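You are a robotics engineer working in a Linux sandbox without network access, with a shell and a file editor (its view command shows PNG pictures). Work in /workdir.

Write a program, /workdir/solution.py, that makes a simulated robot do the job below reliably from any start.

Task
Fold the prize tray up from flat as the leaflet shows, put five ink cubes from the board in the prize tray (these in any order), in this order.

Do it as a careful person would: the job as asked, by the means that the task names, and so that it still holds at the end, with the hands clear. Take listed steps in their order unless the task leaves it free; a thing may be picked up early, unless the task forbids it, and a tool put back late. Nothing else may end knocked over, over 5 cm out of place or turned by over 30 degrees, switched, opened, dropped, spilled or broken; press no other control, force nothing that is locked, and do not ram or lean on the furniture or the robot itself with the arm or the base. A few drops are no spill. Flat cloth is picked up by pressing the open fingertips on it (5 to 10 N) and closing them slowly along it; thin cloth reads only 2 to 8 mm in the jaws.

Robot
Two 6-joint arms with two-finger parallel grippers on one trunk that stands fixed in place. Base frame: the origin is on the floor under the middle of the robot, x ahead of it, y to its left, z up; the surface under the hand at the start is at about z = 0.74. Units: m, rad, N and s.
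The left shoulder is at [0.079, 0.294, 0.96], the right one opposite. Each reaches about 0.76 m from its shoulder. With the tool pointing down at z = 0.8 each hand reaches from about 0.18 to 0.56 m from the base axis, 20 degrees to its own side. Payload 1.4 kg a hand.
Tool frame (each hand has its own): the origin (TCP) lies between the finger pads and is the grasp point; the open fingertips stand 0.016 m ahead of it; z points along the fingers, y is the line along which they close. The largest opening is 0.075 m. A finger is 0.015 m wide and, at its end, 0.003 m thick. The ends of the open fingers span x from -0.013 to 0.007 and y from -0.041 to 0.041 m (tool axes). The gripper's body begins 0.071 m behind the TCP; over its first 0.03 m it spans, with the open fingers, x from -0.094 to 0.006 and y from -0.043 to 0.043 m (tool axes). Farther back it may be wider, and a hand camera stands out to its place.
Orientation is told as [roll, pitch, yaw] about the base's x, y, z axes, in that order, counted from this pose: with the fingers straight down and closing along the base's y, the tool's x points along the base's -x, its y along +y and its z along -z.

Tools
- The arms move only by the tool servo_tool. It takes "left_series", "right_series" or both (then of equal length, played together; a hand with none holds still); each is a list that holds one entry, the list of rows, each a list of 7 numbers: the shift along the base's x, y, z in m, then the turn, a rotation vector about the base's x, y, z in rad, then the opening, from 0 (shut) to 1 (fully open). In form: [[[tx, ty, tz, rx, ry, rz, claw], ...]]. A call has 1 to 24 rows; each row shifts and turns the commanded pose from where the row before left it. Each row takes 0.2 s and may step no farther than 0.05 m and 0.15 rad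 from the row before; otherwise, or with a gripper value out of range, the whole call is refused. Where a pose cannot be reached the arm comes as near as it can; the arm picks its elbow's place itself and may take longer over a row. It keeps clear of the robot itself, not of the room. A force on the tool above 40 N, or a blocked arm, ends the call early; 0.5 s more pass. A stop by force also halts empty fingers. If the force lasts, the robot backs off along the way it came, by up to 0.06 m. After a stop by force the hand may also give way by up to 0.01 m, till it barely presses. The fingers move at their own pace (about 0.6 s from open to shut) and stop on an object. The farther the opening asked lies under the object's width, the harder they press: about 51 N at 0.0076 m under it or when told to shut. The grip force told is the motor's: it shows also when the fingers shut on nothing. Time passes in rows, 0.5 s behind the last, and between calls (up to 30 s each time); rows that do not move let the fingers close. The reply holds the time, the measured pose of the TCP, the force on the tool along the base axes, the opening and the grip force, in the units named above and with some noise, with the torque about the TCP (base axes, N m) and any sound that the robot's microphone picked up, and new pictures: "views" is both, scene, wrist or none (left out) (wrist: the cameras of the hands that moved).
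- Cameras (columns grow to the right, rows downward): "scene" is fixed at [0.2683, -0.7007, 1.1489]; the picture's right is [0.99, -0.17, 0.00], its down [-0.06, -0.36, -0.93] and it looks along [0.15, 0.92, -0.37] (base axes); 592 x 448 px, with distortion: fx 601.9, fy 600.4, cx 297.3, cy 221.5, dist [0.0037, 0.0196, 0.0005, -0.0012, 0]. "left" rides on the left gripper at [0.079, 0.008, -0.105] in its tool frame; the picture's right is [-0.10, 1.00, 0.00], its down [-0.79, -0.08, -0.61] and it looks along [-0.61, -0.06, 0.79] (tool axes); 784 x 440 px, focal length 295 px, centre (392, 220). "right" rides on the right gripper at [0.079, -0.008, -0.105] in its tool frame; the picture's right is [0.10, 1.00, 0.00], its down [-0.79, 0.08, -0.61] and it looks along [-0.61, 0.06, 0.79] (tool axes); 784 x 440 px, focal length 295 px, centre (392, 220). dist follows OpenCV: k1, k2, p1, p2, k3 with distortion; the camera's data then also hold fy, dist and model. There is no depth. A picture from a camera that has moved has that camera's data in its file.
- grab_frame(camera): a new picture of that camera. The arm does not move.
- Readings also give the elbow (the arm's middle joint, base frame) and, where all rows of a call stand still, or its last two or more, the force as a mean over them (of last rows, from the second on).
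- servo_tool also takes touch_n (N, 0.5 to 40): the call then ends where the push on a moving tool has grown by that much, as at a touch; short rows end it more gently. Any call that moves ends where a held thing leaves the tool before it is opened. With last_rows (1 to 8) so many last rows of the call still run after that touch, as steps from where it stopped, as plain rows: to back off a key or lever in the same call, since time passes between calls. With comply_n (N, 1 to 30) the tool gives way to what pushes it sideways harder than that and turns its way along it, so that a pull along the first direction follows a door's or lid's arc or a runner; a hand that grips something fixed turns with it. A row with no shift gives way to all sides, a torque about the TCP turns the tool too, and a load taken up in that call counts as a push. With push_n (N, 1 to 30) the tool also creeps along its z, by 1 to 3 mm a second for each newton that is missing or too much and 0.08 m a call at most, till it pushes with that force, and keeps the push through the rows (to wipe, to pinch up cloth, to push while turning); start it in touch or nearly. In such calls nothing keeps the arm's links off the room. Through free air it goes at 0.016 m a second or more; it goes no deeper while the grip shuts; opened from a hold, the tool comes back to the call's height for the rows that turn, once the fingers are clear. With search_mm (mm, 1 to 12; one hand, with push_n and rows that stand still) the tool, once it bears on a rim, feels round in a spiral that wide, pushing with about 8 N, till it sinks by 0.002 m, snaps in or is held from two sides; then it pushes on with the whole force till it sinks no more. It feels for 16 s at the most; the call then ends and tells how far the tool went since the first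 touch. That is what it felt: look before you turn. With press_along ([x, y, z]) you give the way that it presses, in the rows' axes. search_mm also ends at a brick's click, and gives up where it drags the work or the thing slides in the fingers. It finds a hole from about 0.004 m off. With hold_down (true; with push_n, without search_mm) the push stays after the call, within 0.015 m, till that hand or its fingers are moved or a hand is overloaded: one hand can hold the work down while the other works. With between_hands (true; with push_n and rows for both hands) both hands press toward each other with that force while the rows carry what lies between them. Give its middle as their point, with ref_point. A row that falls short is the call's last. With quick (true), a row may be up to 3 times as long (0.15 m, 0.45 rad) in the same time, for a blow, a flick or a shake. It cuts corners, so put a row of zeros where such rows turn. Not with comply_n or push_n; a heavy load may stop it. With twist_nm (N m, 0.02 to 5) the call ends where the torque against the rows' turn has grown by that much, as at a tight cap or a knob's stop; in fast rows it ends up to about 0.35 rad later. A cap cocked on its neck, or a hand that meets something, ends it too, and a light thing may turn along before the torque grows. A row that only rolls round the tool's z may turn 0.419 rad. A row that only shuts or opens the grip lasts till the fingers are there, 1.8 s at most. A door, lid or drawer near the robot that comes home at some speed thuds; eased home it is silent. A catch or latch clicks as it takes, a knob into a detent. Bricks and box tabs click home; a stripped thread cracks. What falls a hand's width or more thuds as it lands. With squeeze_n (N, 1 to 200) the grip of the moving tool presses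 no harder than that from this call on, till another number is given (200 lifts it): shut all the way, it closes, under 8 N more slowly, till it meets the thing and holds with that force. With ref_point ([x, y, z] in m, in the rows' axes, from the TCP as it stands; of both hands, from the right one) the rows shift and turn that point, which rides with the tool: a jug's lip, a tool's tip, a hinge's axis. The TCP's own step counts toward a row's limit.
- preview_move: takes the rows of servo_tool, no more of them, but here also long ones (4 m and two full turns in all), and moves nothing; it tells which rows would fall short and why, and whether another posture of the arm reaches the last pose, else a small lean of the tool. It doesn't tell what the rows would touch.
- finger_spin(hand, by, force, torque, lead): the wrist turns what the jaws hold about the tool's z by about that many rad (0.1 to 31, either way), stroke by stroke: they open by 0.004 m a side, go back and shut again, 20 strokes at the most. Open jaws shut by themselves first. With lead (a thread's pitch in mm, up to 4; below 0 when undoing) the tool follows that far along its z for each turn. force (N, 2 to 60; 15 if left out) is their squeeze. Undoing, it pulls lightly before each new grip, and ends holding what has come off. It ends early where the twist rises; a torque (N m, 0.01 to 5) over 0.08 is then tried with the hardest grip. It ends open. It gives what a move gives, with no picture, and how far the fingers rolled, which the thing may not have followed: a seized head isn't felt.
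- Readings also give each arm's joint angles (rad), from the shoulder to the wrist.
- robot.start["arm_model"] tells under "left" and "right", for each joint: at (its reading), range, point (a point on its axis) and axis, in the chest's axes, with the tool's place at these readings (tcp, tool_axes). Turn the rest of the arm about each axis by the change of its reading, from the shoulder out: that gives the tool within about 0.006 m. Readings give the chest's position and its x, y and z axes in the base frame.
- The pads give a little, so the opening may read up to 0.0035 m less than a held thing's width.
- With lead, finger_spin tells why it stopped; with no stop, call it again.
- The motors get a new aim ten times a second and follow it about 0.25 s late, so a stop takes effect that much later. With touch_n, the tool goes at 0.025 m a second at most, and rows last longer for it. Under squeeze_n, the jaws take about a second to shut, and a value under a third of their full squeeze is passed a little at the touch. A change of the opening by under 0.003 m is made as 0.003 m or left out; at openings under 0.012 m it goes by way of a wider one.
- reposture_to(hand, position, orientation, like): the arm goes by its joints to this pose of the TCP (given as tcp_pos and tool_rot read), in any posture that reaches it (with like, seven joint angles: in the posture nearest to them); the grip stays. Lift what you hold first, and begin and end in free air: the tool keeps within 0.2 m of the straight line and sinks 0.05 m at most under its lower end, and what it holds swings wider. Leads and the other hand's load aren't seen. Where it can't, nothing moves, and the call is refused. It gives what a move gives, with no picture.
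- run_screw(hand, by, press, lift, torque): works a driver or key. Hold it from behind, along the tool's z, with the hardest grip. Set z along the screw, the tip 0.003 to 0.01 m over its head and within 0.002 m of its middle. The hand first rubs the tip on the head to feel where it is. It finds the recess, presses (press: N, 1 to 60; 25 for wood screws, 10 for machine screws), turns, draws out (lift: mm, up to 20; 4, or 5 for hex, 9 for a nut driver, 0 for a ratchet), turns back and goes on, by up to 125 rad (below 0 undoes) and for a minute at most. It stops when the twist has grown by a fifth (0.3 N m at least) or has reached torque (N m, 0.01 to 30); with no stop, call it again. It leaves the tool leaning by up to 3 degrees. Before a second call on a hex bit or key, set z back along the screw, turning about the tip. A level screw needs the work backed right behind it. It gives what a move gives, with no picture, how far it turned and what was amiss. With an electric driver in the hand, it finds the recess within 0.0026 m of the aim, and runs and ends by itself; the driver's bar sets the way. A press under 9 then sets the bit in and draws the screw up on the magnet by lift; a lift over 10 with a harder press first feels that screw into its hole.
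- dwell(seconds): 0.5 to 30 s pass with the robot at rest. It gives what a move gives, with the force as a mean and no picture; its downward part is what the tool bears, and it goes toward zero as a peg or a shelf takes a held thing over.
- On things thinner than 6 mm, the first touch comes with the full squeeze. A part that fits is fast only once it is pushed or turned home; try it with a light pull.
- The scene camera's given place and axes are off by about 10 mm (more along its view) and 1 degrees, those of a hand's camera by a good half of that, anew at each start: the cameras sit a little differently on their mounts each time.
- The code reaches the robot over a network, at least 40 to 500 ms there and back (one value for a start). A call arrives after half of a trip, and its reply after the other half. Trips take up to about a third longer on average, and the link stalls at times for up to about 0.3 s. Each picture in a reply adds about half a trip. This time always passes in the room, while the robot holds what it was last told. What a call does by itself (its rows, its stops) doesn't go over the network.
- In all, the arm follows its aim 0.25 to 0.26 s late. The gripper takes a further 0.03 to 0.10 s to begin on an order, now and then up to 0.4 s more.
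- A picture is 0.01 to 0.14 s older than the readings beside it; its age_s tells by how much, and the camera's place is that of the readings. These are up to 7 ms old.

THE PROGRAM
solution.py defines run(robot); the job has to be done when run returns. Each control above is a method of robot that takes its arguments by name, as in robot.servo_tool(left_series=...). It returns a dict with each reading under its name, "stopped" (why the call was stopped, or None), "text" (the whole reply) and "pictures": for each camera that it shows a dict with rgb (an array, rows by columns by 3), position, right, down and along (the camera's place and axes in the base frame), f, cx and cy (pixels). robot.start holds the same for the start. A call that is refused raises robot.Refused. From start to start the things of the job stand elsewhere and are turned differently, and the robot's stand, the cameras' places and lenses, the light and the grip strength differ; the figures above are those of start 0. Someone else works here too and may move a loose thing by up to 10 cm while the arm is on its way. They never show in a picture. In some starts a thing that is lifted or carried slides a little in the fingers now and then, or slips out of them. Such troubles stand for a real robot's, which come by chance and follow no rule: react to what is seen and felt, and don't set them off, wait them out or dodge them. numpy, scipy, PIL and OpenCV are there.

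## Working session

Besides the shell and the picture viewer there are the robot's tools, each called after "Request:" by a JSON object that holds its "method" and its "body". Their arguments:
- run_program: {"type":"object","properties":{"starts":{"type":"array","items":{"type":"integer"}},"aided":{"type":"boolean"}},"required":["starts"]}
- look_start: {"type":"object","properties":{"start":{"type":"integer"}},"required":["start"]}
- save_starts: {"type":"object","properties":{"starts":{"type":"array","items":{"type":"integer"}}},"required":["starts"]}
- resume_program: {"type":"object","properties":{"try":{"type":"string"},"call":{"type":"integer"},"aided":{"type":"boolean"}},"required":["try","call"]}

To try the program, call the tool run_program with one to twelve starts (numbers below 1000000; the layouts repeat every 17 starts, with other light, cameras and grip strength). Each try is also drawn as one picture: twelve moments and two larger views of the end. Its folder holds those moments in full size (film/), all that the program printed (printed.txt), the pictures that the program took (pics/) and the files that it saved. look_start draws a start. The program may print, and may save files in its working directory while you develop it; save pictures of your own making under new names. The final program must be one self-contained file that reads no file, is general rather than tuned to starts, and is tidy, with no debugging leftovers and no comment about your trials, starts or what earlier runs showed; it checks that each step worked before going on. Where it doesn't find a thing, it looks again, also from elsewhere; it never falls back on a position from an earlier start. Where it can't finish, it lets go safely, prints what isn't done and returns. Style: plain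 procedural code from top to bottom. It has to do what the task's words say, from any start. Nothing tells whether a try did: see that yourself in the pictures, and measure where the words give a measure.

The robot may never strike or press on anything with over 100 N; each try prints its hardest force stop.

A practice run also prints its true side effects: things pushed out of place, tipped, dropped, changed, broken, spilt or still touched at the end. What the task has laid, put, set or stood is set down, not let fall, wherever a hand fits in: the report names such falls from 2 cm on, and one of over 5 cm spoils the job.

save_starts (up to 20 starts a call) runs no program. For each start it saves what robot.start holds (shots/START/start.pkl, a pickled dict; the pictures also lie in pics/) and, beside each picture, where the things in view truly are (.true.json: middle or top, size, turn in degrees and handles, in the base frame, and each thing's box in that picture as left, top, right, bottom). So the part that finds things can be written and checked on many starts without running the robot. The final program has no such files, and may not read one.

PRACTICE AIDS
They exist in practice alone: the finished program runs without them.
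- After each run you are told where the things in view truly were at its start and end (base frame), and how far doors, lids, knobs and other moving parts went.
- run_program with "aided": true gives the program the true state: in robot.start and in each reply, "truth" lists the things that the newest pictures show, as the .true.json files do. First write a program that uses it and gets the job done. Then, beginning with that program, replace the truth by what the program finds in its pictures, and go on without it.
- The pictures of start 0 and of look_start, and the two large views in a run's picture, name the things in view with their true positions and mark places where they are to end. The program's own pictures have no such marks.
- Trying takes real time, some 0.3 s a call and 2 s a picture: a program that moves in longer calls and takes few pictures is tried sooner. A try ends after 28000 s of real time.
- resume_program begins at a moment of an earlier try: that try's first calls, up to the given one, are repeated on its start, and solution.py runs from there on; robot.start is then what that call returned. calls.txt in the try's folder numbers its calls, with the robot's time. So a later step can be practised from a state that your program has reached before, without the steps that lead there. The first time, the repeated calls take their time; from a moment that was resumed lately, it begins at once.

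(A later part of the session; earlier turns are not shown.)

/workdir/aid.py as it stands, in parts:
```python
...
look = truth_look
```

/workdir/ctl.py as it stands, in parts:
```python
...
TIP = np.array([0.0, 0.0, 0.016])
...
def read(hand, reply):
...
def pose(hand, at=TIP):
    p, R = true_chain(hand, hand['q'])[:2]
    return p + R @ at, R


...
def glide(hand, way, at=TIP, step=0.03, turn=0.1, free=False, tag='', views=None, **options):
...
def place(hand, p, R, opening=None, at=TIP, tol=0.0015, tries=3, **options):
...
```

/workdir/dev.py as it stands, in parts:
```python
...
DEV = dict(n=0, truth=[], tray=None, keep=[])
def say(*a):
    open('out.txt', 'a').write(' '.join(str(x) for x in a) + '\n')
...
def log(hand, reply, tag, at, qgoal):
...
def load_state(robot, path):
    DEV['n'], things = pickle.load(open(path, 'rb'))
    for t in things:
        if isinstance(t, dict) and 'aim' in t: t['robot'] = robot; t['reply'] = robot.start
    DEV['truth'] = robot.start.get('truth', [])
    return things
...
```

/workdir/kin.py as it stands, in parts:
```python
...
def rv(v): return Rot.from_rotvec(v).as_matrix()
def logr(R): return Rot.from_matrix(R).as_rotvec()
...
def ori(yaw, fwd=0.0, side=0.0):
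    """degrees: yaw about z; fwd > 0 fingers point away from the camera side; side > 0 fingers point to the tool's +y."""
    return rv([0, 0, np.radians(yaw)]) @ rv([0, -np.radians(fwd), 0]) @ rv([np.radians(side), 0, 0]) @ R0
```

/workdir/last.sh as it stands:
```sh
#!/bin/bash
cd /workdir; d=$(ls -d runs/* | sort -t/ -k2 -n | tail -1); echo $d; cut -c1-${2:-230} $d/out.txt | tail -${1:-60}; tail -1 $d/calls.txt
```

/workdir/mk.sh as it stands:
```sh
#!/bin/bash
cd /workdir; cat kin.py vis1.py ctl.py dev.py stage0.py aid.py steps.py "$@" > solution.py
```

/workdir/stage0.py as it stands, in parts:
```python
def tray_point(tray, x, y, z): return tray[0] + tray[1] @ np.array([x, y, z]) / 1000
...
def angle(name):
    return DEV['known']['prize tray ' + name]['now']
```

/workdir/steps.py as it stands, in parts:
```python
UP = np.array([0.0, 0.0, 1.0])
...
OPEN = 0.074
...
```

```bash
cd /workdir && cat vis1.py stage0.py aid.py steps.py e6.py
```

```text
import numpy as np, cv2
from scipy.ndimage import map_coordinates
MOUNT = {'left': (np.array([0.079, 0.008, -0.105]), np.array([[-0.0976, 0.9952, 0], [-0.7871, -0.0772, -0.612], [-0.609, -0.0597, 0.7909]]).T),
         'right': (np.array([0.079, -0.008, -0.105]), np.array([[0.0976, 0.9952, 0], [-0.7871, 0.0772, -0.612], [-0.609, 0.0597, 0.7909]]).T)}
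def project(pic, Pc):
    z = np.maximum(Pc[..., 2:], 1e-3)
    return Pc[..., :2] / z * pic['f'] + [pic['cx'] - 0.5, pic['cy'] - 0.5]
def sample(img, uv):
    return cv2.remap(img, uv[..., 0].astype(np.float32), uv[..., 1].astype(np.float32), cv2.INTER_LINEAR, borderMode=cv2.BORDER_REPLICATE)
def along(poly, step, trim=0.0):
    """points, tangents along an open polyline"""
    P = []; T = []
    for a, b in zip(poly[:-1], poly[1:]):
        L = np.linalg.norm(b - a); n = max(1, int((L - 2 * trim) / step))
        for i in range(n):
            P.append(a + (b - a) / L * (trim + (i + 0.5) / n * (L - 2 * trim))); T.append((b - a) / L)
    return np.array(P), np.array(T)
def find_edges(feat, uv, nrm, reach):
    """offset along nrm of the strongest rise of feat, and its strength"""
    s = np.arange(-reach - 2, reach + 2.01, 0.5)
    prof = sample(feat, uv[:, None] + s[None, :, None] * nrm[:, None])
    g = prof[:, 4:] - prof[:, :-4]; s = s[2:-2]
    k = np.argmax(g[:, 1:-1] * (1 - 0.3 * (s[1:-1] / (reach + 1)) ** 2), 1) + 1; i = np.arange(len(k))
    a, b, c = g[i, k - 1], g[i, k], g[i, k + 1]
    d = np.clip(0.5 * (a - c) / np.minimum(a - 2 * b + c, -1e-6), -1, 1)
    return s[k] + 0.5 * d, b
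def solve(resid, x, sigma, x0, scale=1.0, iters=3):
    for it in range(iters):
        r = resid(x); Jm = np.stack([(resid(x + np.eye(len(x))[i] * sigma[i] * 1e-3) - r) / 1e-3 for i in range(len(x))], 1)
        w = 1 / (1 + (r / scale) ** 2)
        H = Jm.T @ (Jm * w[:, None]) + np.eye(len(x))
        x = x - sigma * np.linalg.solve(H, Jm.T @ (w * r) + (x - x0) / sigma)
    return x, resid(x), H
FINGER = np.array([[-45, 0, -39.5], [-7.35, 0, 16], [6, 0, 16], [6, 2.5, 16], [6, 7.07, -10.6], [8.7, 18.3, -45]]) / 1000
def calibrate_mount(h, pic, width):
    P = []; T = []
    for s in (-1, 1):
        po = (FINGER + [0, width / 2, 0]) * [1, s, 1]
        for a, b, n in zip(po[:-1], po[1:], (12, 3, 2, 6, 12)):
            for i in range(n):
                k = (i + 0.5) / n
                P.append(a + (b - a) * (0.2 + 0.6 * k if n < 7 else 0.05 + 0.9 * k)); T.append((b - a) * s / np.linalg.norm(b - a))
    P = np.array(P); T = np.array(T)
    f = np.log(cv2.GaussianBlur(pic['rgb'].max(2).astype(np.float32), (0, 0), 0.7) + 15)
    see = lambda x, Q: project(pic, (Q - MOUNT[h][0] - x[:3]) @ (rv(x[3:]) @ MOUNT[h][1]))
    x = np.zeros(6); sig = np.array([.0045] * 3 + [.006] * 3)
    for reach in (28, 15, 8, 5, 3, 2, 2):
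        uv = see(x, P); t = see(x, P + T * 1e-4) - uv; t /= np.linalg.norm(t, axis=1)[:, None]
        n = np.c_[t[:, 1], -t[:, 0]]
        d, st = find_edges(f, uv, n, reach); ok = st > 0.2; tg = uv + d[:, None] * n
        x, r, H = solve(lambda x: ((see(x, P) - tg) * n).sum(1)[ok] / 0.5, x, sig, np.zeros(6), scale=max(1, reach / 2))
    return MOUNT[h][0] + x[:3], rv(x[3:]) @ MOUNT[h][1], np.sum(np.abs(r) < 1.5) / len(P)
def tealness(pic):
    im = cv2.GaussianBlur(pic['rgb'].astype(np.float32), (0, 0), 0.7)
    return (np.minimum(im[..., 1], im[..., 2] * 1.1) - im[..., 0]) / (im[..., 1] + im[..., 0] + 20), im.max(2)
QUARTER = np.array([[0, 187.5], [58, 187.5], [61, 140], [64.5, 140], [65.3, 149], [69, 153.3], [90, 153.3], [103.3, 128], [105.7, 94.5], [107.2, 94.5], [107.2, 0]]) / 1000
OUTLINE = np.vstack([QUARTER[1:-1], QUARTER[-2:0:-1] * [1, -1], QUARTER[1:-1] * [-1, -1], QUARTER[-2:0:-1] * [-1, 1]])
def flat_fit(pic, c, Rc, reaches=(14, 8, 5, 3, 2, 2)):
    """camera place c and axes Rc in the tray frame, refined on the flat blank's outline"""
    te, br = tealness(pic)
    po = np.c_[np.vstack([OUTLINE, OUTLINE[:1]]), np.full(len(OUTLINE) + 1, 0.0015)]
    P, T = along(po, 0.004, 0.001); N = np.c_[-T[:, 1], T[:, 0], 0 * T[:, 0]]
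    see = lambda x, Q: project(pic, (Q - c - x[:3]) @ (rv(x[3:]) @ Rc))
    x = np.zeros(6); sig = np.array([.03] * 3 + [.1] * 3)
    for reach in reaches:
        uv = see(x, P); t = see(x, P + T * 1e-4) - uv; t /= np.linalg.norm(t, axis=1)[:, None] + 1e-12
        n = np.c_[t[:, 1], -t[:, 0]]; n *= np.sign(((see(x, P + N * 1e-4) - uv) * n).sum(1))[:, None]
        d, st = find_edges(-te, uv, n, reach); tg = uv + d[:, None] * n
        o = tg + 3 * n; i = tg - 3 * n
        ok = (st > 0.07) & (sample(te, i[None])[0] > 0.15) & (sample(te, o[None])[0] < 0.13) & (sample(br, o[None])[0] > 0.8 * sample(br, i[None])[0])
        ok &= (uv > 4).all(1) & (uv < [779, 435]).all(1)
        x, r, H = solve(lambda x: ((see(x, P) - tg) * n).sum(1)[ok] / 0.5, x, sig, np.zeros(6), scale=max(1, reach / 2))
    return c + x[:3], rv(x[3:]) @ Rc, int(np.sum(np.abs(r) < 2)), np.median(np.abs(r)) * 0.5, np.linalg.inv(H) * np.outer(sig, sig)
def flat_search(pic, c, Rc, x0=0.1, x1=0.7, y0=-0.25, y1=0.6, yaws=range(-90, 90, 4)):
    """blank's (x, y, yaw) in the frame of c, Rc with the table at z = 0"""
    te, br = tealness(pic); res = 0.004
    X, Y = np.meshgrid(np.arange(x0 - 0.2, x1 + 0.2, res), np.arange(y0 - 0.2, y1 + 0.2, res), indexing='ij')
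    Pc = (np.stack([X, Y, 0 * X], -1) - c) @ Rc; uv = project(pic, Pc)
    ok = (Pc[..., 2] > 0.02) & (uv > 0).all(-1) & (uv < [783, 439]).all(-1)
    t = sample(te, uv); b = sample(br, uv)
    m = np.where(t > 0.17, 1.0, np.where(b > 80, -1.0, 0.0)).astype(np.float32) * ok
    best = (-1e9,)
    for yaw in yaws:
        Q = OUTLINE @ rv([0, 0, np.radians(yaw)])[:2, :2].T / res + 52
        k = np.zeros((105, 105), np.uint8); cv2.fillPoly(k, [(Q[:, ::-1] * 16).round().astype(np.int32)], 1, shift=4)
        k = 2.0 * k - cv2.dilate(k, np.ones((9, 9), np.uint8))
        s = cv2.matchTemplate(m, k.astype(np.float32), cv2.TM_CCORR)
        i, j = np.unravel_index(np.argmax(s), s.shape)
        if s[i, j] > best[0]: best = (s[i, j], X[i + 52, 0], Y[0, j + 52], yaw)
    return best
def cam_axes(pic): return np.array([pic['right'], pic['down'], pic['along']], float).T
def ortho(R):
    U, _, V = np.linalg.svd(R); return U @ V
def tray_point(tray, x, y, z): return tray[0] + tray[1] @ np.array([x, y, z]) / 1000
def sight_flat(hand, pic, tray, search):
    c, Rc = camera(hand); c0, T = tray
    c, Rc = T.T @ (c - c0), T.T @ Rc
    if search:
        s, x, y, yaw = flat_search(pic, c, Rc, -0.05, 0.05, -0.05, 0.05, range(-9, 10, 3))
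        Y = rv([0, 0, np.radians(yaw)]); c, Rc = Y.T @ (c - [x, y, 0]), Y.T @ Rc
    c, Rc, n, med, cov = flat_fit(pic, c, Rc)
    if n < 60: say('bad sight', n); return
    TT = np.kron(np.eye(2), T); cov = TT @ cov @ TT.T + np.diag([0.0006 ** 2] * 3 + [0.003 ** 2] * 3)
    hand['sightings'].append((hand['q'].copy(), c0 + T @ c, T @ Rc, np.linalg.inv(np.linalg.cholesky(cov))))
    e = camera(hand)[0] - (c0 + T @ c)
    r = recalibrate(hand)
    say('sight', hand['name'], n, 'pred err', (e * 1000).round(1), 'rms', np.sqrt(np.mean(r ** 2)).round(2))
def calibrate(robot):
    L, R = make_hand(robot, 'left'), make_hand(robot, 'right')
    DEV['truth'] = robot.start['truth']
    t = [t for t in DEV['truth'] if t['name'] == 'prize tray'][0]
    tray = (np.array(t['centre'][:2] + [0.74]), rv([0, 0, np.radians((t['yaw'] + 180) % 180) - np.pi / 2])); DEV['tray'] = tray
    for h in (L, R):
        h['mount'] = calibrate_mount(h['name'], robot.start['pictures'][h['name']], h['width'])[:2]
    glide(R, [([0.3, -0.3, 0.93], ori(0))], free=True)
    for h, poses in ((L, [(0, 0, 150, 0, -10, 0), (-30, 0, 70, 0, 10, 20), (-30, 20, 70, -30, 0, -25), (0, 60, 70, -90, 0, 0), (-20, 110, 60, -90, 25, 20), (20, -30, 60, -80, -15, -25), (-20, -40, 70, 60, 0, 0)]),
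                     (R, [(-40, -120, 120, 45, 10, 0), (-30, -90, 70, 90, 25, 0), (-60, -100, 60, 10, 10, 30), (-20, -110, 60, 70, 10, -20), (-40, -40, 60, 60, 30, 0), (-60, -130, 60, 100, 0, 20)])):
        for i, (x, y, z, *o) in enumerate(poses):
            p = tray_point(tray, x, y, z)
            if margin(h, p, ori(*o)) < 0.05: say('skip', i); continue
            glide(h, [(p, ori(*o), 0.0), ()], free=True)
            sight_flat(h, snap(h), tray, len(h['sightings']) < 2)
        glide(h, [(pose(h)[0] + [0, 0, 0.05],), ([0.3, 0.3 if h is L else -0.25, 0.92], ori(0))], free=True)
    return L, R, tray
def relocate_flat(hand, tray):
    pic = snap(hand)
    cw, Rw = camera(hand); c0, T = tray
    c, Rc = T.T @ (cw - c0), T.T @ Rw
    s, x, y, yaw = flat_search(pic, c, Rc, -0.04, 0.04, -0.04, 0.04, range(-12, 13, 3))
    Y = rv([0, 0, np.radians(yaw)]); c, Rc = Y.T @ (c - [x, y, 0]), Y.T @ Rc
    c, Rc, n, med, cov = flat_fit(pic, c, Rc)
    T = rv([0, 0, logr(Rw @ Rc.T)[2]]); tip = c + Rc @ (Rw.T @ (pose(hand)[0] - cw)); c0 = pose(hand)[0] - T @ tip
    say('reloc', n, (c0 * 1000).round(1), np.degrees(logr(Rw @ Rc.T)).round(1))
    c0[2] = TABLE_Z
    DEV['tray'] = (c0, T)
    return c0, T
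def truth_tray():
    t = DEV['known']['prize tray']
    DEV['tray'] = (np.array(t['centre'][:2] + [0.74]), rv([0, 0, np.radians((t['yaw'] + 180) % 180) - np.pi / 2]))
    return DEV['tray']
def angle(name):
    return DEV['known']['prize tray ' + name]['now']
def truth_look(hand, tray, views='wrist'):
    if views:
        log(hand, hand['robot'].grab_frame(camera=hand['name']), '', TIP, None)
        log(hand, hand['robot'].grab_frame(camera='scene'), '', TIP, None)
    K = DEV['known']; t = K['prize tray']
    a = lambda n: K.get('prize tray ' + n, {}).get('now', 0.0)
    tray.update(c=np.array(t['centre'][:2] + [0.74]), T=rv([0, 0, np.radians(t['yaw'] - 90)]),
                wall={-1: a('back wall'), 1: a('front wall')},
                ear={(sx, sy): a('%s %s ear' % (ny, nx)) for sx, nx in ((-1, 'back'), (1, 'front')) for sy, ny in ((-1, 'left'), (1, 'right'))},
                end={sy: [a(ny + ' outer wall'), a(ny + ' wall top'), a(ny + ' inner wall')] for sy, ny in ((-1, 'left'), (1, 'right'))})
    DEV['tray'] = (tray['c'], tray['T'])
    return tray
look = truth_look
UP = np.array([0.0, 0.0, 1.0])
WALL_HINGE, WALL = 0.0633, 0.044
END_HINGE, TOP_HINGE, INNER = 0.0958, 0.1423, 0.0452
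OPEN = 0.074


def facing(direction):
    """Axes of an upright tool whose camera side is turned away from the direction."""
    return ori(np.degrees(np.arctan2(direction[1], direction[0])))


def pinch_lift(hand, hinge, out, length, rest, upright, finish):
    """One finger pins the card, the other grips the flap's edge; rolling the hand about the pin bends the flap up."""
    axis = np.cross(out, UP)
    side = -np.sign(upright[:, 1] @ out)
    pin = lambda width: np.array([0, side * width / 2, 0.016])
    rolled = lambda s: rv(axis * np.radians(s)) @ upright
    reach, height = length * np.cos(np.radians(rest)), length * np.sin(np.radians(rest))
    spot = hinge + out * (reach - 0.0685) + UP * 0.002
    top = next((s for s in range(28, 12, -2) if margin(hand, spot, rolled(s), pin(0.06)) > 0.04), 12)
    glide(hand, [(spot + UP * (height + 0.03), rolled(-1.5), OPEN)], pin(OPEN), free=True)
    place(hand, spot + UP * 0.008, rolled(-1.5), OPEN, pin(OPEN))
    glide(hand, [(spot,), (None, None, None, -20 * UP)], pin(OPEN), step=0.005)
    hand['opening'] = 0.052
    glide(hand, [(spot - rolled(-1.5) @ pin(0.068),), ()], np.zeros(3), squeeze_n=16, tag='closed')
    inset = hand['width'] - reach
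    spot[:2] = pose(hand, pin(hand['width']))[0][:2]
    angles = np.radians(np.arange(rest, 110))
    span = np.hypot(inset + length * np.cos(angles), length * np.sin(angles))
    rolls = np.degrees(np.arctan2(length * np.sin(angles), inset + length * np.cos(angles)) - np.arcsin(height / span))
    widths = np.sqrt(span ** 2 - height ** 2)
    hand['opening'] = np.interp(top, rolls, widths) - 0.01
    way = [(spot - rolled(s) @ pin(np.interp(s, rolls, widths)), rolled(s)) for s in np.linspace(0, top, 6)[1:]]
    glide(hand, way, np.zeros(3), turn=0.14, tag='rolled %d' % top)
    if finish and np.interp(top, rolls, np.degrees(angles)) - top > 36:
        width = max(0.02, inset * np.cos(np.radians(top)))
        hand['opening'] = hand['width']
        glide(hand, [(spot - rolled(top) @ pin(width), None, width), ()], np.zeros(3), step=0.005, tag='through')
    hand['opening'] = hand['width']
    glide(hand, [(None, None, None, -3 * UP), (spot + UP * 0.003 - rolled(top) @ pin(OPEN), None, OPEN, 0 * UP)], np.zeros(3), step=0.008, tag='open')
    glide(hand, [(pose(hand)[0] + UP * 0.05, rolled(top / 2))], free=True)


def raise_wall(hand, tray, side):
    for _ in range(7):
        if tray['wall'][side] > 55:
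            return True
        out, along = side * tray['T'][:, 0], tray['T'][:, 1]
        hinge = tray['c'] + out * WALL_HINGE
        upright = facing(-along if along[1] > 0 else along)
        pinch_lift(hand, hinge, out, WALL, max(0, tray['wall'][side]), upright, True)
        glide(hand, [(tray['c'] + UP * 0.07 + along * np.sign(along[1]) * 0.04, upright), ()], free=True)
        look(hand, tray)
        say('== wall', tr())  # DEV
    return False
def exp(robot):
    L, R, tray = load_state(robot, '/workdir/runs/006_start3/cal.pkl'); DEV['tray'] = tray
    glide(L, [(tray_point(tray, 0, 0, 60), tray[1] @ ori(-90))], free=True, views='both')
    tray = look(L, {})
    raise_wall(L, tray, -1)
    raise_wall(L, tray, 1)
    save_state('up', L, R, tray)
```

```bash
cd /workdir && cat e4.py e5.py show.py && cat runs/023_start3/out.txt && cat runs/022_start3/out.txt | cut -c1-200
```

```text
def fold_long(L, tray, side, name, P=6, press=4, alpha=14, fwd=20):
    c, T = tray
    W = lambda x, y, z: tray_point(tray, x, y, z)
    w = 0.045; at = np.array([0.006, side * w / 2, 0.016]); y = 80
    O = T @ rv([0, side * np.radians(alpha), 0]) @ ori(-90, fwd)
    def polar(th, r, drop=0):
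        return W(side * (63.3 + r * np.cos(np.radians(th))), y, r * np.sin(np.radians(th)) - drop)
    def force(th, along, perp):
        t = np.radians(th)
        return T @ np.array([-side * (along * np.cos(t) + perp * np.sin(t)), 0, perp * np.cos(t) - along * np.sin(t)])
    def seen():
        p = T.T @ (pose(L, at)[0] - c) * 1000
        return np.degrees(np.arctan2(p[2], side * p[0] - 63.3)), np.hypot(p[2], side * p[0] - 63.3)
    glide(L, [(pose(L, at)[0] * [1, 1, 0] + [0, 0, 0.82],), (polar(0, 50, -70), O, w)], at, free=True)
    for attempt in range(3):
        place(L, polar(0, 49, -8), O, w, at)
        glide(L, [(polar(0, 49, -0.5),), (None, None, None, [0, 0, -press])], at, step=0.004, tag='down')
        glide(L, [(polar(0, 44, -0.5), None, None, force(0, P + press * 0.8, -press)), ()], at, step=0.004, tag='touch')
        glide(L, [(polar(2, 44), None, None, force(2, P, 1))], at, step=0.004, tag='th2')
        for th in (8, 16, 24, 32):
            glide(L, [(polar(th, 44), None, None, force(th, P, 1 + th / 25))], at, step=0.004, tag='th%d' % th)
        glide(L, [(polar(20, 46), None, None, np.zeros(3)), (polar(12, 54),)], at, step=0.005, tag='let go')
        if angle(name) > 7: break
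        glide(L, [(polar(12, 54, -10),)], at)
    else: return
    place(L, polar(0, 51, -3), O, w, at, tol=0.002, tag='seat')
    glide(L, [(polar(12, 43, 6), None, None, force(12, 3, 0))] + [(polar(th, 43, 6), None, None, force(th, 5, min(2.7, th / 12))) for th in (20, 30, 40, 50)], at, step=0.005, tag='50')
    glide(L, [(polar(60, 36), None, None, force(60, 2, 3)), (polar(75, 33), None, None, force(75, 0, 3.8)), (polar(90, 33), None, None, force(90, 0, 3.8))], at, step=0.005, tag='90')
    for peak in (105, 120, 135, 150, 160):
        glide(L, [(polar(th, 33), None, None, force(th, 0, 4)) for th in range(90, peak + 1, 5)] + [()], at, step=0.005, tag='to%d' % peak)
        say('      tip angle %.0f r %.0f' % seen())
        glide(L, [(polar(th, 33), None, None, force(th, 0, max(0, 4 - (peak - th) / 10))) for th in range(peak, 49, -10)] + [()], at, step=0.008, tag='   back', views='wrist')
        if angle(name) > 85: break
    glide(L, [(pose(L, at)[0] + T @ [side * 0.01, 0, 0.06],)], at, views='both', tag='away')
def exp(robot):
    L, R, tray = load_state(robot, '/workdir/runs/006_start3/cal.pkl'); DEV['tray'] = tray
    W = lambda x, y, z: tray_point(tray, x, y, z)
    c, T = tray
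    place(L, W(0, 0, 20), T @ ori(0), 0.074)
    glide(L, [(W(0, 0, 2),), (None, None, None, [0, 0, -8])], step=0.005, tag='press', views='both')
    glide(L, [(W(0, 0, 2), T @ ori(20))], turn=0.05, tag='turn')
    glide(L, [(W(0, 0, 2), T @ ori(0))], turn=0.05, tag='turn back')
    glide(L, [(W(-30, 0, 2),)], step=0.006, tag='drag')
    glide(L, [(W(25, 0, 2),)], step=0.006, tag='drag back')
    glide(L, [(pose(L)[0], None, None, [0, 0, 0]), (W(10, 0, 60),), (W(-60, 120, 80), T @ ori(-90, 20))], tag='up', views='both')
    tray = truth_tray(); c, T = tray
    place(R, W(0, -60, 70), T @ ori(88, 30), 0.0)
    place(R, W(0, -60, 12), T @ ori(88, 30), 0.0)
    glide(R, [(W(0, -60, 5),), (None, None, None, [0, 0, -22])], step=0.005, tag='hold')
    fold_long(L, tray, -1, 'back wall')
    fold_long(L, truth_tray(), 1, 'front wall')
    save_state('up', L, R, tray)
def pinch_lift(L, tray, out, edge, name, squeeze, press, top, turn):
    c, T = tray
    out = T @ np.array(out, float); axis = np.cross(out, [0, 0, 1.0])
    R_ = T @ ori(-90 if abs((T.T @ out)[0]) > 0.5 else 0)
    sg = -np.sign(R_[:, 1] @ out)
    O = lambda s: rv(axis * np.radians(s)) @ R_
    pin = lambda w: np.array([0, sg * w / 2, 0.016])
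    w = 0.074; P = lambda z: c + out * (edge - 69) / 1000 + [0, 0, z / 1000]
    glide(L, [(P(50), O(0), w)], pin(w), free=True)
    place(L, P(10), O(-1.5), w, pin(w))
    glide(L, [(P(2), O(-1.5)), (None, None, None, [0, 0, -press])], pin(w), step=0.005, views='wrist')
    log_ = ['%s sq %d pr %d top %d turn %.2f: F%.0f' % (name, squeeze, press, top, turn, L['force'][2])]
    L['opening'] = 0.052
    glide(L, [(P(2) - O(-1.5) @ pin(0.068), None, 0.052), ()], np.zeros(3), squeeze_n=squeeze)
    log_.append('w%.0f' % (L['width'] * 1000))
    w = L['width']
    glide(L, [(pose(L, pin(w))[0] * [1, 1, 0] + [0, 0, P(2)[2]], O(top), 0.052)], pin(w), turn=turn)
    log_.append('w%.0f %s' % (L['width'] * 1000, tr()))
    glide(L, [(None, None, 0.074)], pin(w))
    glide(L, [(pose(L)[0], None, None, [0, 0, 0]), (pose(L)[0] + [0, 0, 0.03], O(0), 0.074)], views='wrist')
    say(*log_, '|', tr())
def exp(robot):
    L, R, tray = load_state(robot, '/workdir/runs/006_start3/cal.pkl'); DEV['tray'] = tray
    glide(L, [(tray_point(tray, 0, 0, 60), tray[1] @ ori(-90))], free=True, views='both')
    pinch_lift(L, truth_tray(), [-1, 0, 0], 107.3, 'near', 16, 20, 22, 0.14)
    pinch_lift(L, truth_tray(), [1, 0, 0], 107.3, 'far', 16, 20, 22, 0.07)
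    pinch_lift(L, truth_tray(), [0, 1, 0], 187.5, 'left', 16, 20, 24, 0.14)
    pinch_lift(L, truth_tray(), [0, -1, 0], 187.5, 'right', 16, 20, 24, 0.07)
    save_state('up', L, R, tray)
import sys,glob,cv2,numpy as np
# show.py run cam[,cam] [first last] -> v/a.png
run=glob.glob('/workdir/runs/'+sys.argv[1]+'*')[0]; cams=sys.argv[2].split(',')
sel=[int(a) for a in sys.argv[3].split(',')] if len(sys.argv)>3 and sys.argv[3]!='all' else None
cols=int(sys.argv[4]) if len(sys.argv)>4 else 3
ims=[]
for f in sorted(glob.glob(run+'/pics/*.png')):
    n,c=f.split('/')[-1][:-4].split('_')[:2]
    if c in cams and (sel is None or int(n) in sel):
        im=cv2.imread(f); im=(255*(im/255.)**0.8).astype(np.uint8)
        if im.shape[1]!=784: im=cv2.copyMakeBorder(im[:440],0,max(0,440-im.shape[0]),0,784-im.shape[1],0)
        cv2.putText(im,n+c,(5,20),0,0.7,(0,0,255),2); ims.append(im)
while len(ims)%cols: ims.append(ims[0]*0)
im=np.vstack([np.hstack(ims[i:i+cols]) for i in range(0,len(ims),cols)])
s=min(1,1600/im.shape[1],1600/im.shape[0])
cv2.imwrite('/workdir/v/a.png',cv2.resize(im,None,fx=s,fy=s,interpolation=cv2.INTER_AREA))
37 closed l at -75.9,0.7,16.9 e -2.7,0.7,-0.2 r0.8 F -4.3,0.5,20.3 w65.1  | [369, 154, 741] 85.0 t0 bw:1 
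38 rolled 28 l at -57.2,0.6,27.9 e 5.5,-0.1,-2.6 r1.7 F -1.6,0.3,14.7 w51.3  | [368, 154, 741] 85.0 t0 
39 open l at -70.0,0.7,38.6 e -1.8,0.1,2.1 r0.6 F 5.8,-1.4,-2.0 w74.4  | [368, 154, 741] 85.0 t0 
== wall [368, 154, 741] 85.0 t0 
47 closed l at -75.6,3.1,17.8 e -2.4,3.1,0.7 r1.0 F 0.5,-0.5,0.5 w63.3 stopped in row 2 (left hand): the force on the tool passed its limit at 40 N (the readings are from after the stop); the commanded pose is now the measured one | [368, 154, 741] 84.0 t0 
ABORT fault [349, 475, 466, 440, 291]
near sq 16 pr 20 top 22 turn 0.14: F23 w66 w55 [370, 154, 741] 85.0 t0 bw:11  | [369, 154, 741] 85.0 t0 bw:11 
far sq 16 pr 20 top 22 turn 0.07: F20 w70 w64 [370, 154, 741] 85.0 t0 bw:11 fw:39  | [368, 154, 741] 85.0 t0 bw:11 fw:14 
left sq 16 pr 20 top 24 turn 0.14: F21 w69 w61 [369, 155, 741] 85.0 t0 bw:11 fw:14 riw:27 rwt:13  | [369, 154, 741] 85.0 t0 bw:11 fw:14 riw:7 rwt:1 
right sq 16 pr 20 top 24 turn 0.07: F20 w68 w52 [368, 152, 741] 85.0 t0 bw:11 fw:14 lwt:1 riw:? rwt:?  | [368, 152, 741] 85.0 t0 bw:11 fw:14 lwt:1 riw:? rwt:? 
STATE up call 64
```

View /workdir/start0/pics/000_scene.png

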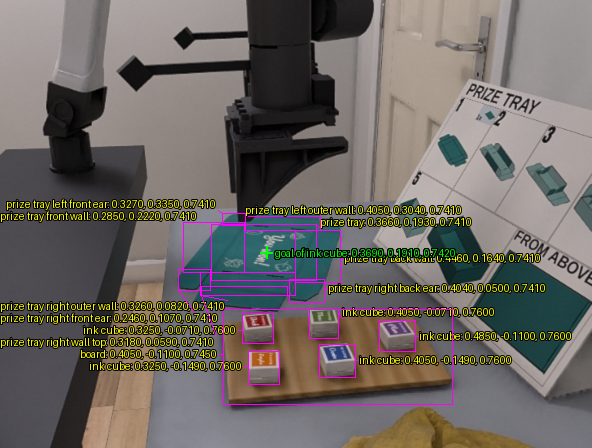

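```bash
cd /workdir && cat > e7.py <<'EOF'
def trial(L, tray, side, press, squeeze, roll0, squeeze2, pitch=0, top=7, inset=0.0705):
    look(L, tray, None)
    name = 'back wall' if side < 0 else 'front wall'
    out, along = side * tray['T'][:, 0], tray['T'][:, 1]
    along = along * np.sign(along[1])
    axis = np.cross(out, UP)
    upright = ori(np.degrees(np.arctan2(-along[1], -along[0])), pitch)
    sg = -np.sign(upright[:, 1] @ out)
    pin = lambda w: np.array([0, sg * w / 2, 0.016])
    O = lambda s: rv(axis * np.radians(s)) @ upright
    roll = lambda: np.degrees(logr(pose(L)[1] @ upright.T) @ axis)
    spot = tray['c'] + out * (0.1073 - inset) + UP * 0.002
    place(L, spot + UP * 0.008, O(roll0), OPEN, pin(OPEN))
    glide(L, [(spot,), (None, None, None, -press * UP)], pin(OPEN), step=0.005)
    s = 'pr%d sq%d/%d r%.1f p%d: F%.0f roll%.1f' % (press, squeeze, squeeze2, roll0, pitch, L['force'][2], roll())
    L['opening'] = 0.052
    if glide(L, [(spot - O(roll0) @ pin(inset - 0.001),), ()], np.zeros(3), squeeze_n=squeeze):
        w = L['width']
        outer = (pose(L, pin(-w))[0] - tray['c']) @ out
        s += ' | F%.0f roll%.1f w%.1f out%.1f a%.1f' % (L['force'][2], roll(), w * 1000, outer * 1000, angle(name))
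        if glide(L, [(pose(L, pin(w))[0] * [1, 1, 0] + [0, 0, spot[2]], O(top), 0.052)], pin(w), turn=0.14, squeeze_n=squeeze2):
            s += ' | F%.0f roll%.1f w%.1f a%.1f' % (L['force'][2], roll(), L['width'] * 1000, angle(name))
            for t in (1, 3):
                if angle(name) < 2: break
                r = L['robot'].dwell(seconds=t); read(L, r); log(L, r, '', TIP, None)
                s += ' > %.1f' % angle(name)
    say(s)
    glide(L, [(None, None, None, 0 * UP), (pose(L)[0] + UP * 0.012, O(0), OPEN), ()], squeeze_n=200)
def exp(robot):
    L, R, tray = load_state(robot, '/workdir/runs/006_start3/cal.pkl'); DEV['tray'] = tray
    glide(L, [(tray_point(tray, 0, 0, 60), tray[1] @ ori(-90))], free=True, views='both')
    tray = look(L, {}); L['lenient'] = True
    for press, squeeze, squeeze2 in ((8, 8, 8), (8, 8, 5), (14, 12, 12), (14, 12, 6), (20, 16, 16), (20, 16, 8), (26, 20, 20), (26, 20, 10)):
        for roll0 in (-3.5, -1.5, 0):
            trial(L, tray, -1, press, squeeze, roll0, squeeze2)
EOF
./mk.sh e7.py
```

```text
(no output)
```

Request:
{"method": "resume_program", "body": {"try": "006_start3", "call": 28, "aided": true}}

```text
start 3: the program ran to its end; ended at 308 s after 156 calls; force stops 3, the hardest at 40 N; side effects: none; picture: runs/024_start3/film.png
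truly, at the start (base frame, m): prize tray middle [0.371, 0.154, 0.741], turned 85.0 degrees; ink cube middle [0.402, -0.154, 0.76], turned 73.0 degrees; prize tray inside top [0.367, 0.154, 0.742], turned 85.0 degrees; ink cube middle [0.308, -0.213, 0.76], turned 74.0 degrees; ink cube middle [0.324, -0.137, 0.76], turned 80.0 degrees; ink cube middle [0.238, -0.158, 0.76], turned 82.0 degrees; ink cube middle [0.386, -0.23, 0.76], turned 81.0 degrees; prize tray left back ear middle [0.276, 0.041, 0.741], turned to 0.0 degrees (shut 90.0, open 0.0); board middle [0.316, -0.175, 0.745], turned 78.0 degrees; prize tray left outer wall middle [0.36, 0.036, 0.741], turned to 0.0 degrees (shut 90.0, open 0.0); prize tray left wall top middle [0.358, 0.012, 0.741], turned to 0.0 degrees (shut 90.0, open 0.0); prize tray left inner wall middle [0.356, -0.012, 0.741], turned to 0.0 degrees (shut 90.0, open 0.0); prize tray back wall middle [0.286, 0.162, 0.741], turned to 0.0 degrees (shut 90.0, open 0.0); leaf-stamped t-shirt middle [0.398, -0.406, 0.77], its own corners (two of the hem, then the upper outer ends) [[0.417, -0.358, 0.742], [0.412, -0.423, 0.741], [0.415, -0.49, 0.741], [0.359, -0.344, 0.741]], the middle of its top edge [0.387, -0.459, 0.767], 21% lying open; prize tray left front ear middle [0.443, 0.026, 0.741], turned to 0.0 degrees (shut 90.0, open 0.0); prize tray front wall middle [0.456, 0.146, 0.741], turned to 0.0 degrees (shut 90.0, open 0.0)
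truly, at the end (base frame, m): prize tray middle [0.408, 0.161, 0.741], turned 84.0 degrees; ink cube middle [0.402, -0.154, 0.76], turned 73.0 degrees; prize tray inside top [0.404, 0.161, 0.742], turned 84.0 degrees; ink cube middle [0.308, -0.213, 0.76], turned 74.0 degrees; ink cube middle [0.324, -0.137, 0.76], turned 80.0 degrees; ink cube middle [0.238, -0.158, 0.76], turned 82.0 degrees; ink cube middle [0.386, -0.23, 0.76], turned 81.0 degrees; prize tray back wall middle [0.323, 0.17, 0.741], turned to 0.1 degrees (shut 90.0, open 0.0); prize tray right back ear middle [0.337, 0.29, 0.741], turned to 1.0 degrees (shut 90.0, open 0.0); prize tray left back ear middle [0.312, 0.049, 0.741], turned to 0.6 degrees (shut 90.0, open 0.0); prize tray right outer wall middle [0.42, 0.278, 0.741], turned to 0.2 degrees (shut 90.0, open 0.0); prize tray left outer wall middle [0.396, 0.044, 0.741], turned to 0.1 degrees (shut 90.0, open 0.0); prize tray right wall top middle [0.422, 0.303, 0.741], turned to -0.0 degrees (shut 90.0, open 0.0); prize tray left wall top middle [0.394, 0.019, 0.741], turned to -0.0 degrees (shut 90.0, open 0.0); prize tray front wall middle [0.493, 0.152, 0.741], turned to 0.2 degrees (shut 90.0, open 0.0); prize tray right inner wall middle [0.425, 0.326, 0.741], turned to -0.0 degrees (shut 90.0, open 0.0)
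truly, parts that move: prize tray left back ear turns from 90 (shut) to 0 (open) degrees: 0 at the start, 0 to 1.2 on the way, 0.6 at the end; prize tray left outer wall turns from 90 (shut) to 0 (open) degrees: 0 at the start, 0 to 0.4 on the way, 0.1 at the end; prize tray left wall top turns from 90 (shut) to 0 (open) degrees: 0 at the start, 0 to 0 on the way, -0 at the end; prize tray left inner wall turns from 90 (shut) to 0 (open) degrees: 0 at the start, 0 to 0 on the way, -0 at the end; prize tray back wall turns from 90 (shut) to 0 (open) degrees: 0 at the start, 0 to 13.2 on the way, 0.1 at the end; prize tray left front ear turns from 90 (shut) to 0 (open) degrees: 0 at the start, 0 to 0 on the way, 0 at the end; prize tray front wall turns from 90 (shut) to 0 (open) degrees: 0 at the start, 0 to 0.2 on the way, 0.2 at the end; prize tray right back ear turns from 90 (shut) to 0 (open) degrees: 0 at the start, 0 to 1.3 on the way, 1 at the end
```

```bash
cd /workdir && ./last.sh
```

```text
runs/024_start3
pr8 sq8/8 r-3.5 p0: F14 roll-3.1 | F12 roll-1.8 w58.2 out106.6 a-0.0 | F8 roll6.9 w50.7 a0.2
pr8 sq8/8 r-1.5 p0: F11 roll-1.4 | F10 roll-1.0 w65.1 out106.2 a0.3 | F7 roll6.5 w51.3 a0.7
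pr8 sq8/8 r0.0 p0: F11 roll0.3 | F10 roll0.7 w60.0 out103.8 a0.7 | F10 roll6.8 w51.0 a0.0
pr8 sq8/5 r-3.5 p0: F16 roll-3.3 | F10 roll-1.8 w62.7 out109.1 a0.1 | F10 roll7.0 w51.6 a0.5
pr8 sq8/5 r-1.5 p0: F13 roll-1.3 | F9 roll-1.1 w63.3 out105.4 a1.4 | F8 roll7.0 w63.0 a12.8 > 12.8 > 12.8
pr8 sq8/5 r0.0 p0: F11 roll0.2 | F8 roll-0.0 w66.6 out105.3 a0.4 | F6 roll6.9 w53.4 a0.1
pr14 sq12/12 r-3.5 p0: F19 roll-2.7 | F17 roll-1.4 w63.3 out110.6 a0.1 | F15 roll6.7 w53.4 a0.0
pr14 sq12/12 r-1.5 p0: F18 roll-1.1 | F14 roll-1.1 w67.8 out106.7 a0.2 | F12 roll6.7 w54.3 a0.2
pr14 sq12/12 r0.0 p0: F16 roll0.2 | F12 roll0.0 w67.2 out106.0 a0.6 | F13 roll6.6 w54.0 a0.6
pr14 sq12/6 r-3.5 p0: F20 roll-2.6 | F18 roll-1.5 w63.0 out110.8 a0.6 | F14 roll6.9 w51.6 a0.0
pr14 sq12/6 r-1.5 p0: F15 roll-1.0 | F12 roll-0.9 w68.7 out107.1 a0.8 | F14 roll7.0 w61.8 a0.0
pr14 sq12/6 r0.0 p0: F17 roll0.1 | F14 roll0.3 w60.0 out101.3 a-0.0 | F14 roll6.8 w52.2 a0.0
pr20 sq16/16 r-3.5 p0: F27 roll-2.4 | F33 roll-1.5 w61.8 out111.0 a0.1 | F18 roll6.7 w51.9 a0.4
pr20 sq16/16 r-1.5 p0: F21 roll-0.7 | F20 roll-0.8 w66.9 out107.7 a0.9 | F19 roll7.0 w66.3 a13.1 > 13.1 > 13.1
pr20 sq16/16 r0.0 p0: F23 roll0.4 | F19 roll0.3 w69.3 out106.5 a1.0 | F18 roll6.6 w53.7 a0.7
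pr20 sq16/8 r-3.5 p0: F25 roll-2.2 | F22 roll-1.4 w63.3 out110.1 a0.7 | F19 roll7.0 w59.1 a12.1 > 12.1 > 12.2
pr20 sq16/8 r-1.5 p0: F21 roll-0.9 | F21 roll-1.0 w68.1 out108.0 a0.8 | F18 roll7.1 w64.8 a13.1 > 13.2 > 13.2
pr20 sq16/8 r0.0 p0: F23 roll0.9 | F20 roll0.3 w67.8 out106.8 a0.6 | F18 roll6.6 w51.0 a0.1
pr26 sq20/20 r-3.5 p0: F28 roll-1.7 | F28 roll-1.2 w60.9 out108.9 a0.0 | F22 roll7.2 w60.0 a11.8 > 11.9 > 11.9
pr26 sq20/20 r-1.5 p0: F28 roll-0.2 | F26 roll-0.8 w66.9 out108.7 a0.2 | F25 roll7.0 w66.6 a12.3 > 12.3 > 12.3
159  l at -76.7,1.6,6.4 e -1.0,0.9,-10.8 r7.3 F 1.2,-1.4,-0.7 w57.0 stopped in row 2 (left hand): the force on the tool passed its limit at 40 N (the readings are from after the stop); the commanded pose is now the measured one | 
164  l at -35.4,1.8,2.1 e 3.8,1.0,0.1 r1.6 F 1.9,-1.6,0.0 w57.6 stopped in row 2 (left hand): the force on the tool passed its limit at 40 N (the readings are from after the stop); the commanded pose is now the measured one | [400
pr26 sq20/20 r0.0 p0: F27 roll1.3 | F26 roll0.2 w65.4 out104.6 a0.5
pr26 sq20/10 r-3.5 p0: F30 roll-1.3 | F28 roll-0.9 w60.6 out111.1 a0.7 | F26 roll7.2 w59.4 a12.3 > 12.4 > 12.4
pr26 sq20/10 r-1.5 p0: F26 roll-0.2 | F27 roll-0.7 w66.0 out107.5 a0.5 | F22 roll6.7 w51.6 a0.1
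183  l at -74.6,3.9,18.2 e -3.1,3.9,0.2 r1.1 F 1.2,-1.1,0.8 w69.6 stopped in row 2 (left hand): the force on the tool passed its limit at 40 N (the readings are from after the stop); the commanded pose is now the measured one | [4
pr26 sq20/10 r0.0 p0: F27 roll1.4
184 308.1 s servo_tool
```

```bash
cd /workdir && cat > e7.py <<'EOF'
def trial(L, tray, side, press, squeeze, roll0, dr=0.5, pitch=0, top=7, inset=0.0705):
    look(L, tray, None)
    name = 'back wall' if side < 0 else 'front wall'
    out, along = side * tray['T'][:, 0], tray['T'][:, 1]
    along = along * np.sign(along[1])
    axis = np.cross(out, UP)
    upright = ori(np.degrees(np.arctan2(-along[1], -along[0])), pitch)
    sg = -np.sign(upright[:, 1] @ out)
    pin = lambda w: np.array([0, sg * w / 2, 0.016])
    O = lambda s: rv(axis * np.radians(s)) @ upright
    roll = lambda: np.degrees(logr(pose(L)[1] @ upright.T) @ axis)
    outer = lambda: 1000 * (pose(L, pin(-L['width']))[0] - tray['c']) @ out
    spot = tray['c'] + out * (0.1073 - inset) + UP * 0.002
    place(L, spot + UP * 0.008, O(roll0), OPEN, pin(OPEN), tries=2)
    glide(L, [(spot,), (None, None, None, -press * UP)], pin(OPEN), step=0.005)
    s = 'pr%d sq%d r%.1f dr%.2f: F%.0f roll%.1f out%.1f' % (press, squeeze, roll0, dr, L['force'][2], roll(), outer())
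    L['opening'] = 0.06
    spot[:2] = pose(L, pin(OPEN))[0][:2]
    way = [(spot - O(r) @ pin(np.interp(r, [roll0, 2], [OPEN, inset - 0.002])), O(r)) for r in list(np.arange(roll0, 4, dr)) + [5, 6, top]]
    if glide(L, way, np.zeros(3), squeeze_n=squeeze):
        s += ' | F%.0f roll%.1f w%.1f out%.1f a%.1f' % (L['force'][2], roll(), L['width'] * 1000, outer(), angle(name))
    say(s)
    glide(L, [(None, None, None, 0 * UP), (pose(L)[0] + UP * 0.012, O(0), OPEN), ()], squeeze_n=200)
def exp(robot):
    L, R, tray = load_state(robot, '/workdir/runs/006_start3/cal.pkl'); DEV['tray'] = tray
    glide(L, [(tray_point(tray, 0, 0, 60), tray[1] @ ori(-90))], free=True, views='both')
    tray = look(L, {}); L['lenient'] = True
    for side in (-1, 1):
        for press in (12, 18):
            for squeeze in (3, 5, 7, 10):
                trial(L, tray, side, press, squeeze, -2, 0.4)
EOF
./mk.sh e7.py
```

```text
(no output)
```

Request:
{"method": "resume_program", "body": {"try": "006_start3", "call": 28, "aided": true}}

```text
start 3: the program ran to its end; ended at 224 s after 73 calls; force stops 0; side effects: none; picture: runs/025_start3/film.png
truly, at the start (base frame, m): prize tray middle [0.371, 0.154, 0.741], turned 85.0 degrees; ink cube middle [0.402, -0.154, 0.76], turned 73.0 degrees; prize tray inside top [0.367, 0.154, 0.742], turned 85.0 degrees; ink cube middle [0.308, -0.213, 0.76], turned 74.0 degrees; ink cube middle [0.324, -0.137, 0.76], turned 80.0 degrees; ink cube middle [0.238, -0.158, 0.76], turned 82.0 degrees; ink cube middle [0.386, -0.23, 0.76], turned 81.0 degrees; prize tray left back ear middle [0.276, 0.041, 0.741], turned to 0.0 degrees (shut 90.0, open 0.0); board middle [0.316, -0.175, 0.745], turned 78.0 degrees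; prize tray left outer wall middle [0.36, 0.036, 0.741], turned to 0.0 degrees (shut 90.0, open 0.0); prize tray left wall top middle [0.358, 0.012, 0.741], turned to 0.0 degrees (shut 90.0, open 0.0); prize tray left inner wall middle [0.356, -0.012, 0.741], turned to 0.0 degrees (shut 90.0, open 0.0); prize tray back wall middle [0.286, 0.162, 0.741], turned to 0.0 degrees (shut 90.0, open 0.0); leaf-stamped t-shirt middle [0.398, -0.406, 0.77], its own corners (two of the hem, then the upper outer ends) [[0.417, -0.358, 0.742], [0.412, -0.423, 0.741], [0.415, -0.49, 0.741], [0.359, -0.344, 0.741]], the middle of its top edge [0.387, -0.459, 0.767], 21% lying open; prize tray left front ear middle [0.443, 0.026, 0.741], turned to 0.0 degrees (shut 90.0, open 0.0); prize tray front wall middle [0.456, 0.146, 0.741], turned to 0.0 degrees (shut 90.0, open 0.0)
truly, at the end (base frame, m): prize tray middle [0.357, 0.159, 0.741], turned 85.0 degrees; ink cube middle [0.402, -0.154, 0.76], turned 73.0 degrees; prize tray inside top [0.353, 0.16, 0.742], turned 85.0 degrees; ink cube middle [0.308, -0.213, 0.76], turned 74.0 degrees; ink cube middle [0.324, -0.137, 0.76], turned 80.0 degrees; ink cube middle [0.238, -0.158, 0.76], turned 82.0 degrees; ink cube middle [0.386, -0.23, 0.76], turned 81.0 degrees; prize tray front wall middle [0.443, 0.152, 0.741], turned to 0.8 degrees (shut 90.0, open 0.0); prize tray left front ear middle [0.431, 0.032, 0.741], turned to 0.2 degrees (shut 90.0, open 0.0); prize tray right front ear middle [0.452, 0.273, 0.741], turned to 0.3 degrees (shut 90.0, open 0.0); prize tray left outer wall middle [0.347, 0.042, 0.741], turned to 0.0 degrees (shut 90.0, open 0.0); prize tray right outer wall middle [0.368, 0.277, 0.741], turned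 to 0.1 degrees (shut 90.0, open 0.0); prize tray left wall top middle [0.345, 0.018, 0.741], turned to -0.0 degrees (shut 90.0, open 0.0); prize tray back wall middle [0.272, 0.167, 0.741], turned to 0.0 degrees (shut 90.0, open 0.0); prize tray right wall top middle [0.37, 0.301, 0.741], turned to -0.0 degrees (shut 90.0, open 0.0); prize tray left inner wall middle [0.343, -0.006, 0.741], turned to -0.0 degrees (shut 90.0, open 0.0)
truly, parts that move: prize tray left back ear turns from 90 (shut) to 0 (open) degrees: 0 at the start, 0 to 0 on the way, 0 at the end; prize tray left outer wall turns from 90 (shut) to 0 (open) degrees: 0 at the start, 0 to 0.1 on the way, 0 at the end; prize tray left wall top turns from 90 (shut) to 0 (open) degrees: 0 at the start, 0 to 0 on the way, -0 at the end; prize tray left inner wall turns from 90 (shut) to 0 (open) degrees: 0 at the start, 0 to 0 on the way, -0 at the end; prize tray back wall turns from 90 (shut) to 0 (open) degrees: 0 at the start, 0 to 1.1 on the way, 0 at the end; prize tray left front ear turns from 90 (shut) to 0 (open) degrees: 0 at the start, 0 to 0.2 on the way, 0.2 at the end; prize tray front wall turns from 90 (shut) to 0 (open) degrees: 0 at the start, -0.1 to 0.8 on the way, 0.8 at the end; prize tray right back ear turns from 90 (shut) to 0 (open) degrees: 0 at the start, 0 to 0 on the way, 0 at the end
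```

```bash
cd /workdir && ./last.sh
```

```text
runs/025_start3
pr12 sq3 r-2.0 dr0.40: F17 roll-1.2 out113.1 | F12 roll7.4 w60.9 out105.2 a1.1
pr12 sq5 r-2.0 dr0.40: F15 roll-1.4 out113.9 | F12 roll7.0 w59.4 out104.5 a0.0
pr12 sq7 r-2.0 dr0.40: F15 roll-1.4 out113.5 | F11 roll7.5 w59.4 out104.2 a0.2
pr12 sq10 r-2.0 dr0.40: F15 roll-1.3 out114.3 | F13 roll7.7 w60.0 out106.8 a0.2
pr18 sq3 r-2.0 dr0.40: F22 roll-1.1 out114.5 | F17 roll7.0 w60.9 out103.6 a0.0
pr18 sq5 r-2.0 dr0.40: F23 roll-1.1 out114.5 | F17 roll6.9 w60.6 out103.4 a0.2
pr18 sq7 r-2.0 dr0.40: F21 roll-1.0 out115.1 | F14 roll6.9 w59.4 out104.5 a0.0
pr18 sq10 r-2.0 dr0.40: F22 roll-1.1 out113.8 | F17 roll7.0 w60.6 out101.9 a0.0
pr12 sq3 r-2.0 dr0.40: F14 roll-2.6 out108.5 | F10 roll7.2 w60.6 out102.1 a0.1
pr12 sq5 r-2.0 dr0.40: F13 roll-1.7 out111.1 | F11 roll6.4 w58.8 out101.4 a0.5
pr12 sq7 r-2.0 dr0.40: F13 roll-2.4 out109.6 | F11 roll6.6 w58.8 out100.9 a0.7
pr12 sq10 r-2.0 dr0.40: F13 roll-2.1 out110.4 | F11 roll7.3 w59.1 out101.5 a0.0
pr18 sq3 r-2.0 dr0.40: F18 roll-2.1 out109.5 | F17 roll6.0 w59.7 out99.5 a0.8
pr18 sq5 r-2.0 dr0.40: F19 roll-1.8 out109.6 | F16 roll6.5 w60.0 out97.8 a0.1
pr18 sq7 r-2.0 dr0.40: F17 roll-1.7 out111.4 | F17 roll6.6 w58.5 out100.0 a0.1
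pr18 sq10 r-2.0 dr0.40: F19 roll-2.2 out111.1 | F16 roll6.3 w59.1 out100.1 a0.8
101 223.5 s servo_tool
```

```bash
cd /workdir && cat > e7.py <<'EOF'
def trial(L, tray, side, press, squeeze, squeeze2, roll0=-1.5, pitch=0, top=7, inset=0.0715):
    look(L, tray, None)
    name = 'back wall' if side < 0 else 'front wall'
    out, along = side * tray['T'][:, 0], tray['T'][:, 1]
    along = along * np.sign(along[1])
    axis = np.cross(out, UP)
    upright = ori(np.degrees(np.arctan2(-along[1], -along[0])), pitch)
    sg = -np.sign(upright[:, 1] @ out)
    pin = lambda w: np.array([0, sg * w / 2, 0.016])
    O = lambda s: rv(axis * np.radians(s)) @ upright
    roll = lambda: np.degrees(logr(pose(L)[1] @ upright.T) @ axis)
    outer = lambda: 1000 * (pose(L, pin(-L['width']))[0] - tray['c']) @ out
    state = lambda: ' | F%.0f r%.1f w%.1f g%.0f o%.1f a%.1f' % (L['force'][2], roll(), L['width'] * 1000, L['reply']['left_grip_force'], outer(), angle(name))
    spot = tray['c'] + out * (0.1073 - 0.069) + UP * 0.002
    place(L, spot + UP * 0.008, O(roll0), OPEN, pin(OPEN), tries=2)
    glide(L, [(spot,), (None, None, None, -press * UP)], pin(OPEN), step=0.005)
    s = 's%d pr%d sq%d/%d p%d' % (side, press, squeeze, squeeze2, pitch) + state()
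    L['opening'] = 0.052
    if glide(L, [(spot - O(roll0) @ pin(0.068),), ()], np.zeros(3), squeeze_n=squeeze):
        s += state()
        if squeeze2 != squeeze:
            glide(L, [()], squeeze_n=squeeze2); s += state()
        w = L['width']
        if glide(L, [(pose(L, pin(w))[0] * [1, 1, 0] + [0, 0, spot[2]], O(top), 0.052)], pin(w), turn=0.07):
            s += state()
    say(s, 'OK' if angle(name) > 5 else '')
    glide(L, [(None, None, None, 0 * UP), (pose(L)[0] + UP * 0.012, O(0), OPEN), ()], squeeze_n=200)
def exp(robot):
    L, R, tray = load_state(robot, '/workdir/runs/006_start3/cal.pkl'); DEV['tray'] = tray
    glide(L, [(tray_point(tray, 0, 0, 60), tray[1] @ ori(-90))], free=True, views='both')
    tray = look(L, {}); L['lenient'] = True
    for press, sq, sq2, pitch in ((20, 16, 16, 0), (20, 16, 8, 0), (14, 12, 6, 0), (20, 16, 8, 5), (20, 16, 8, -5)):
        for side in (-1, 1, -1, 1):
            trial(L, tray, side, press, sq, sq2, pitch=pitch)
EOF
./mk.sh e7.py
```

```text
(no output)
```

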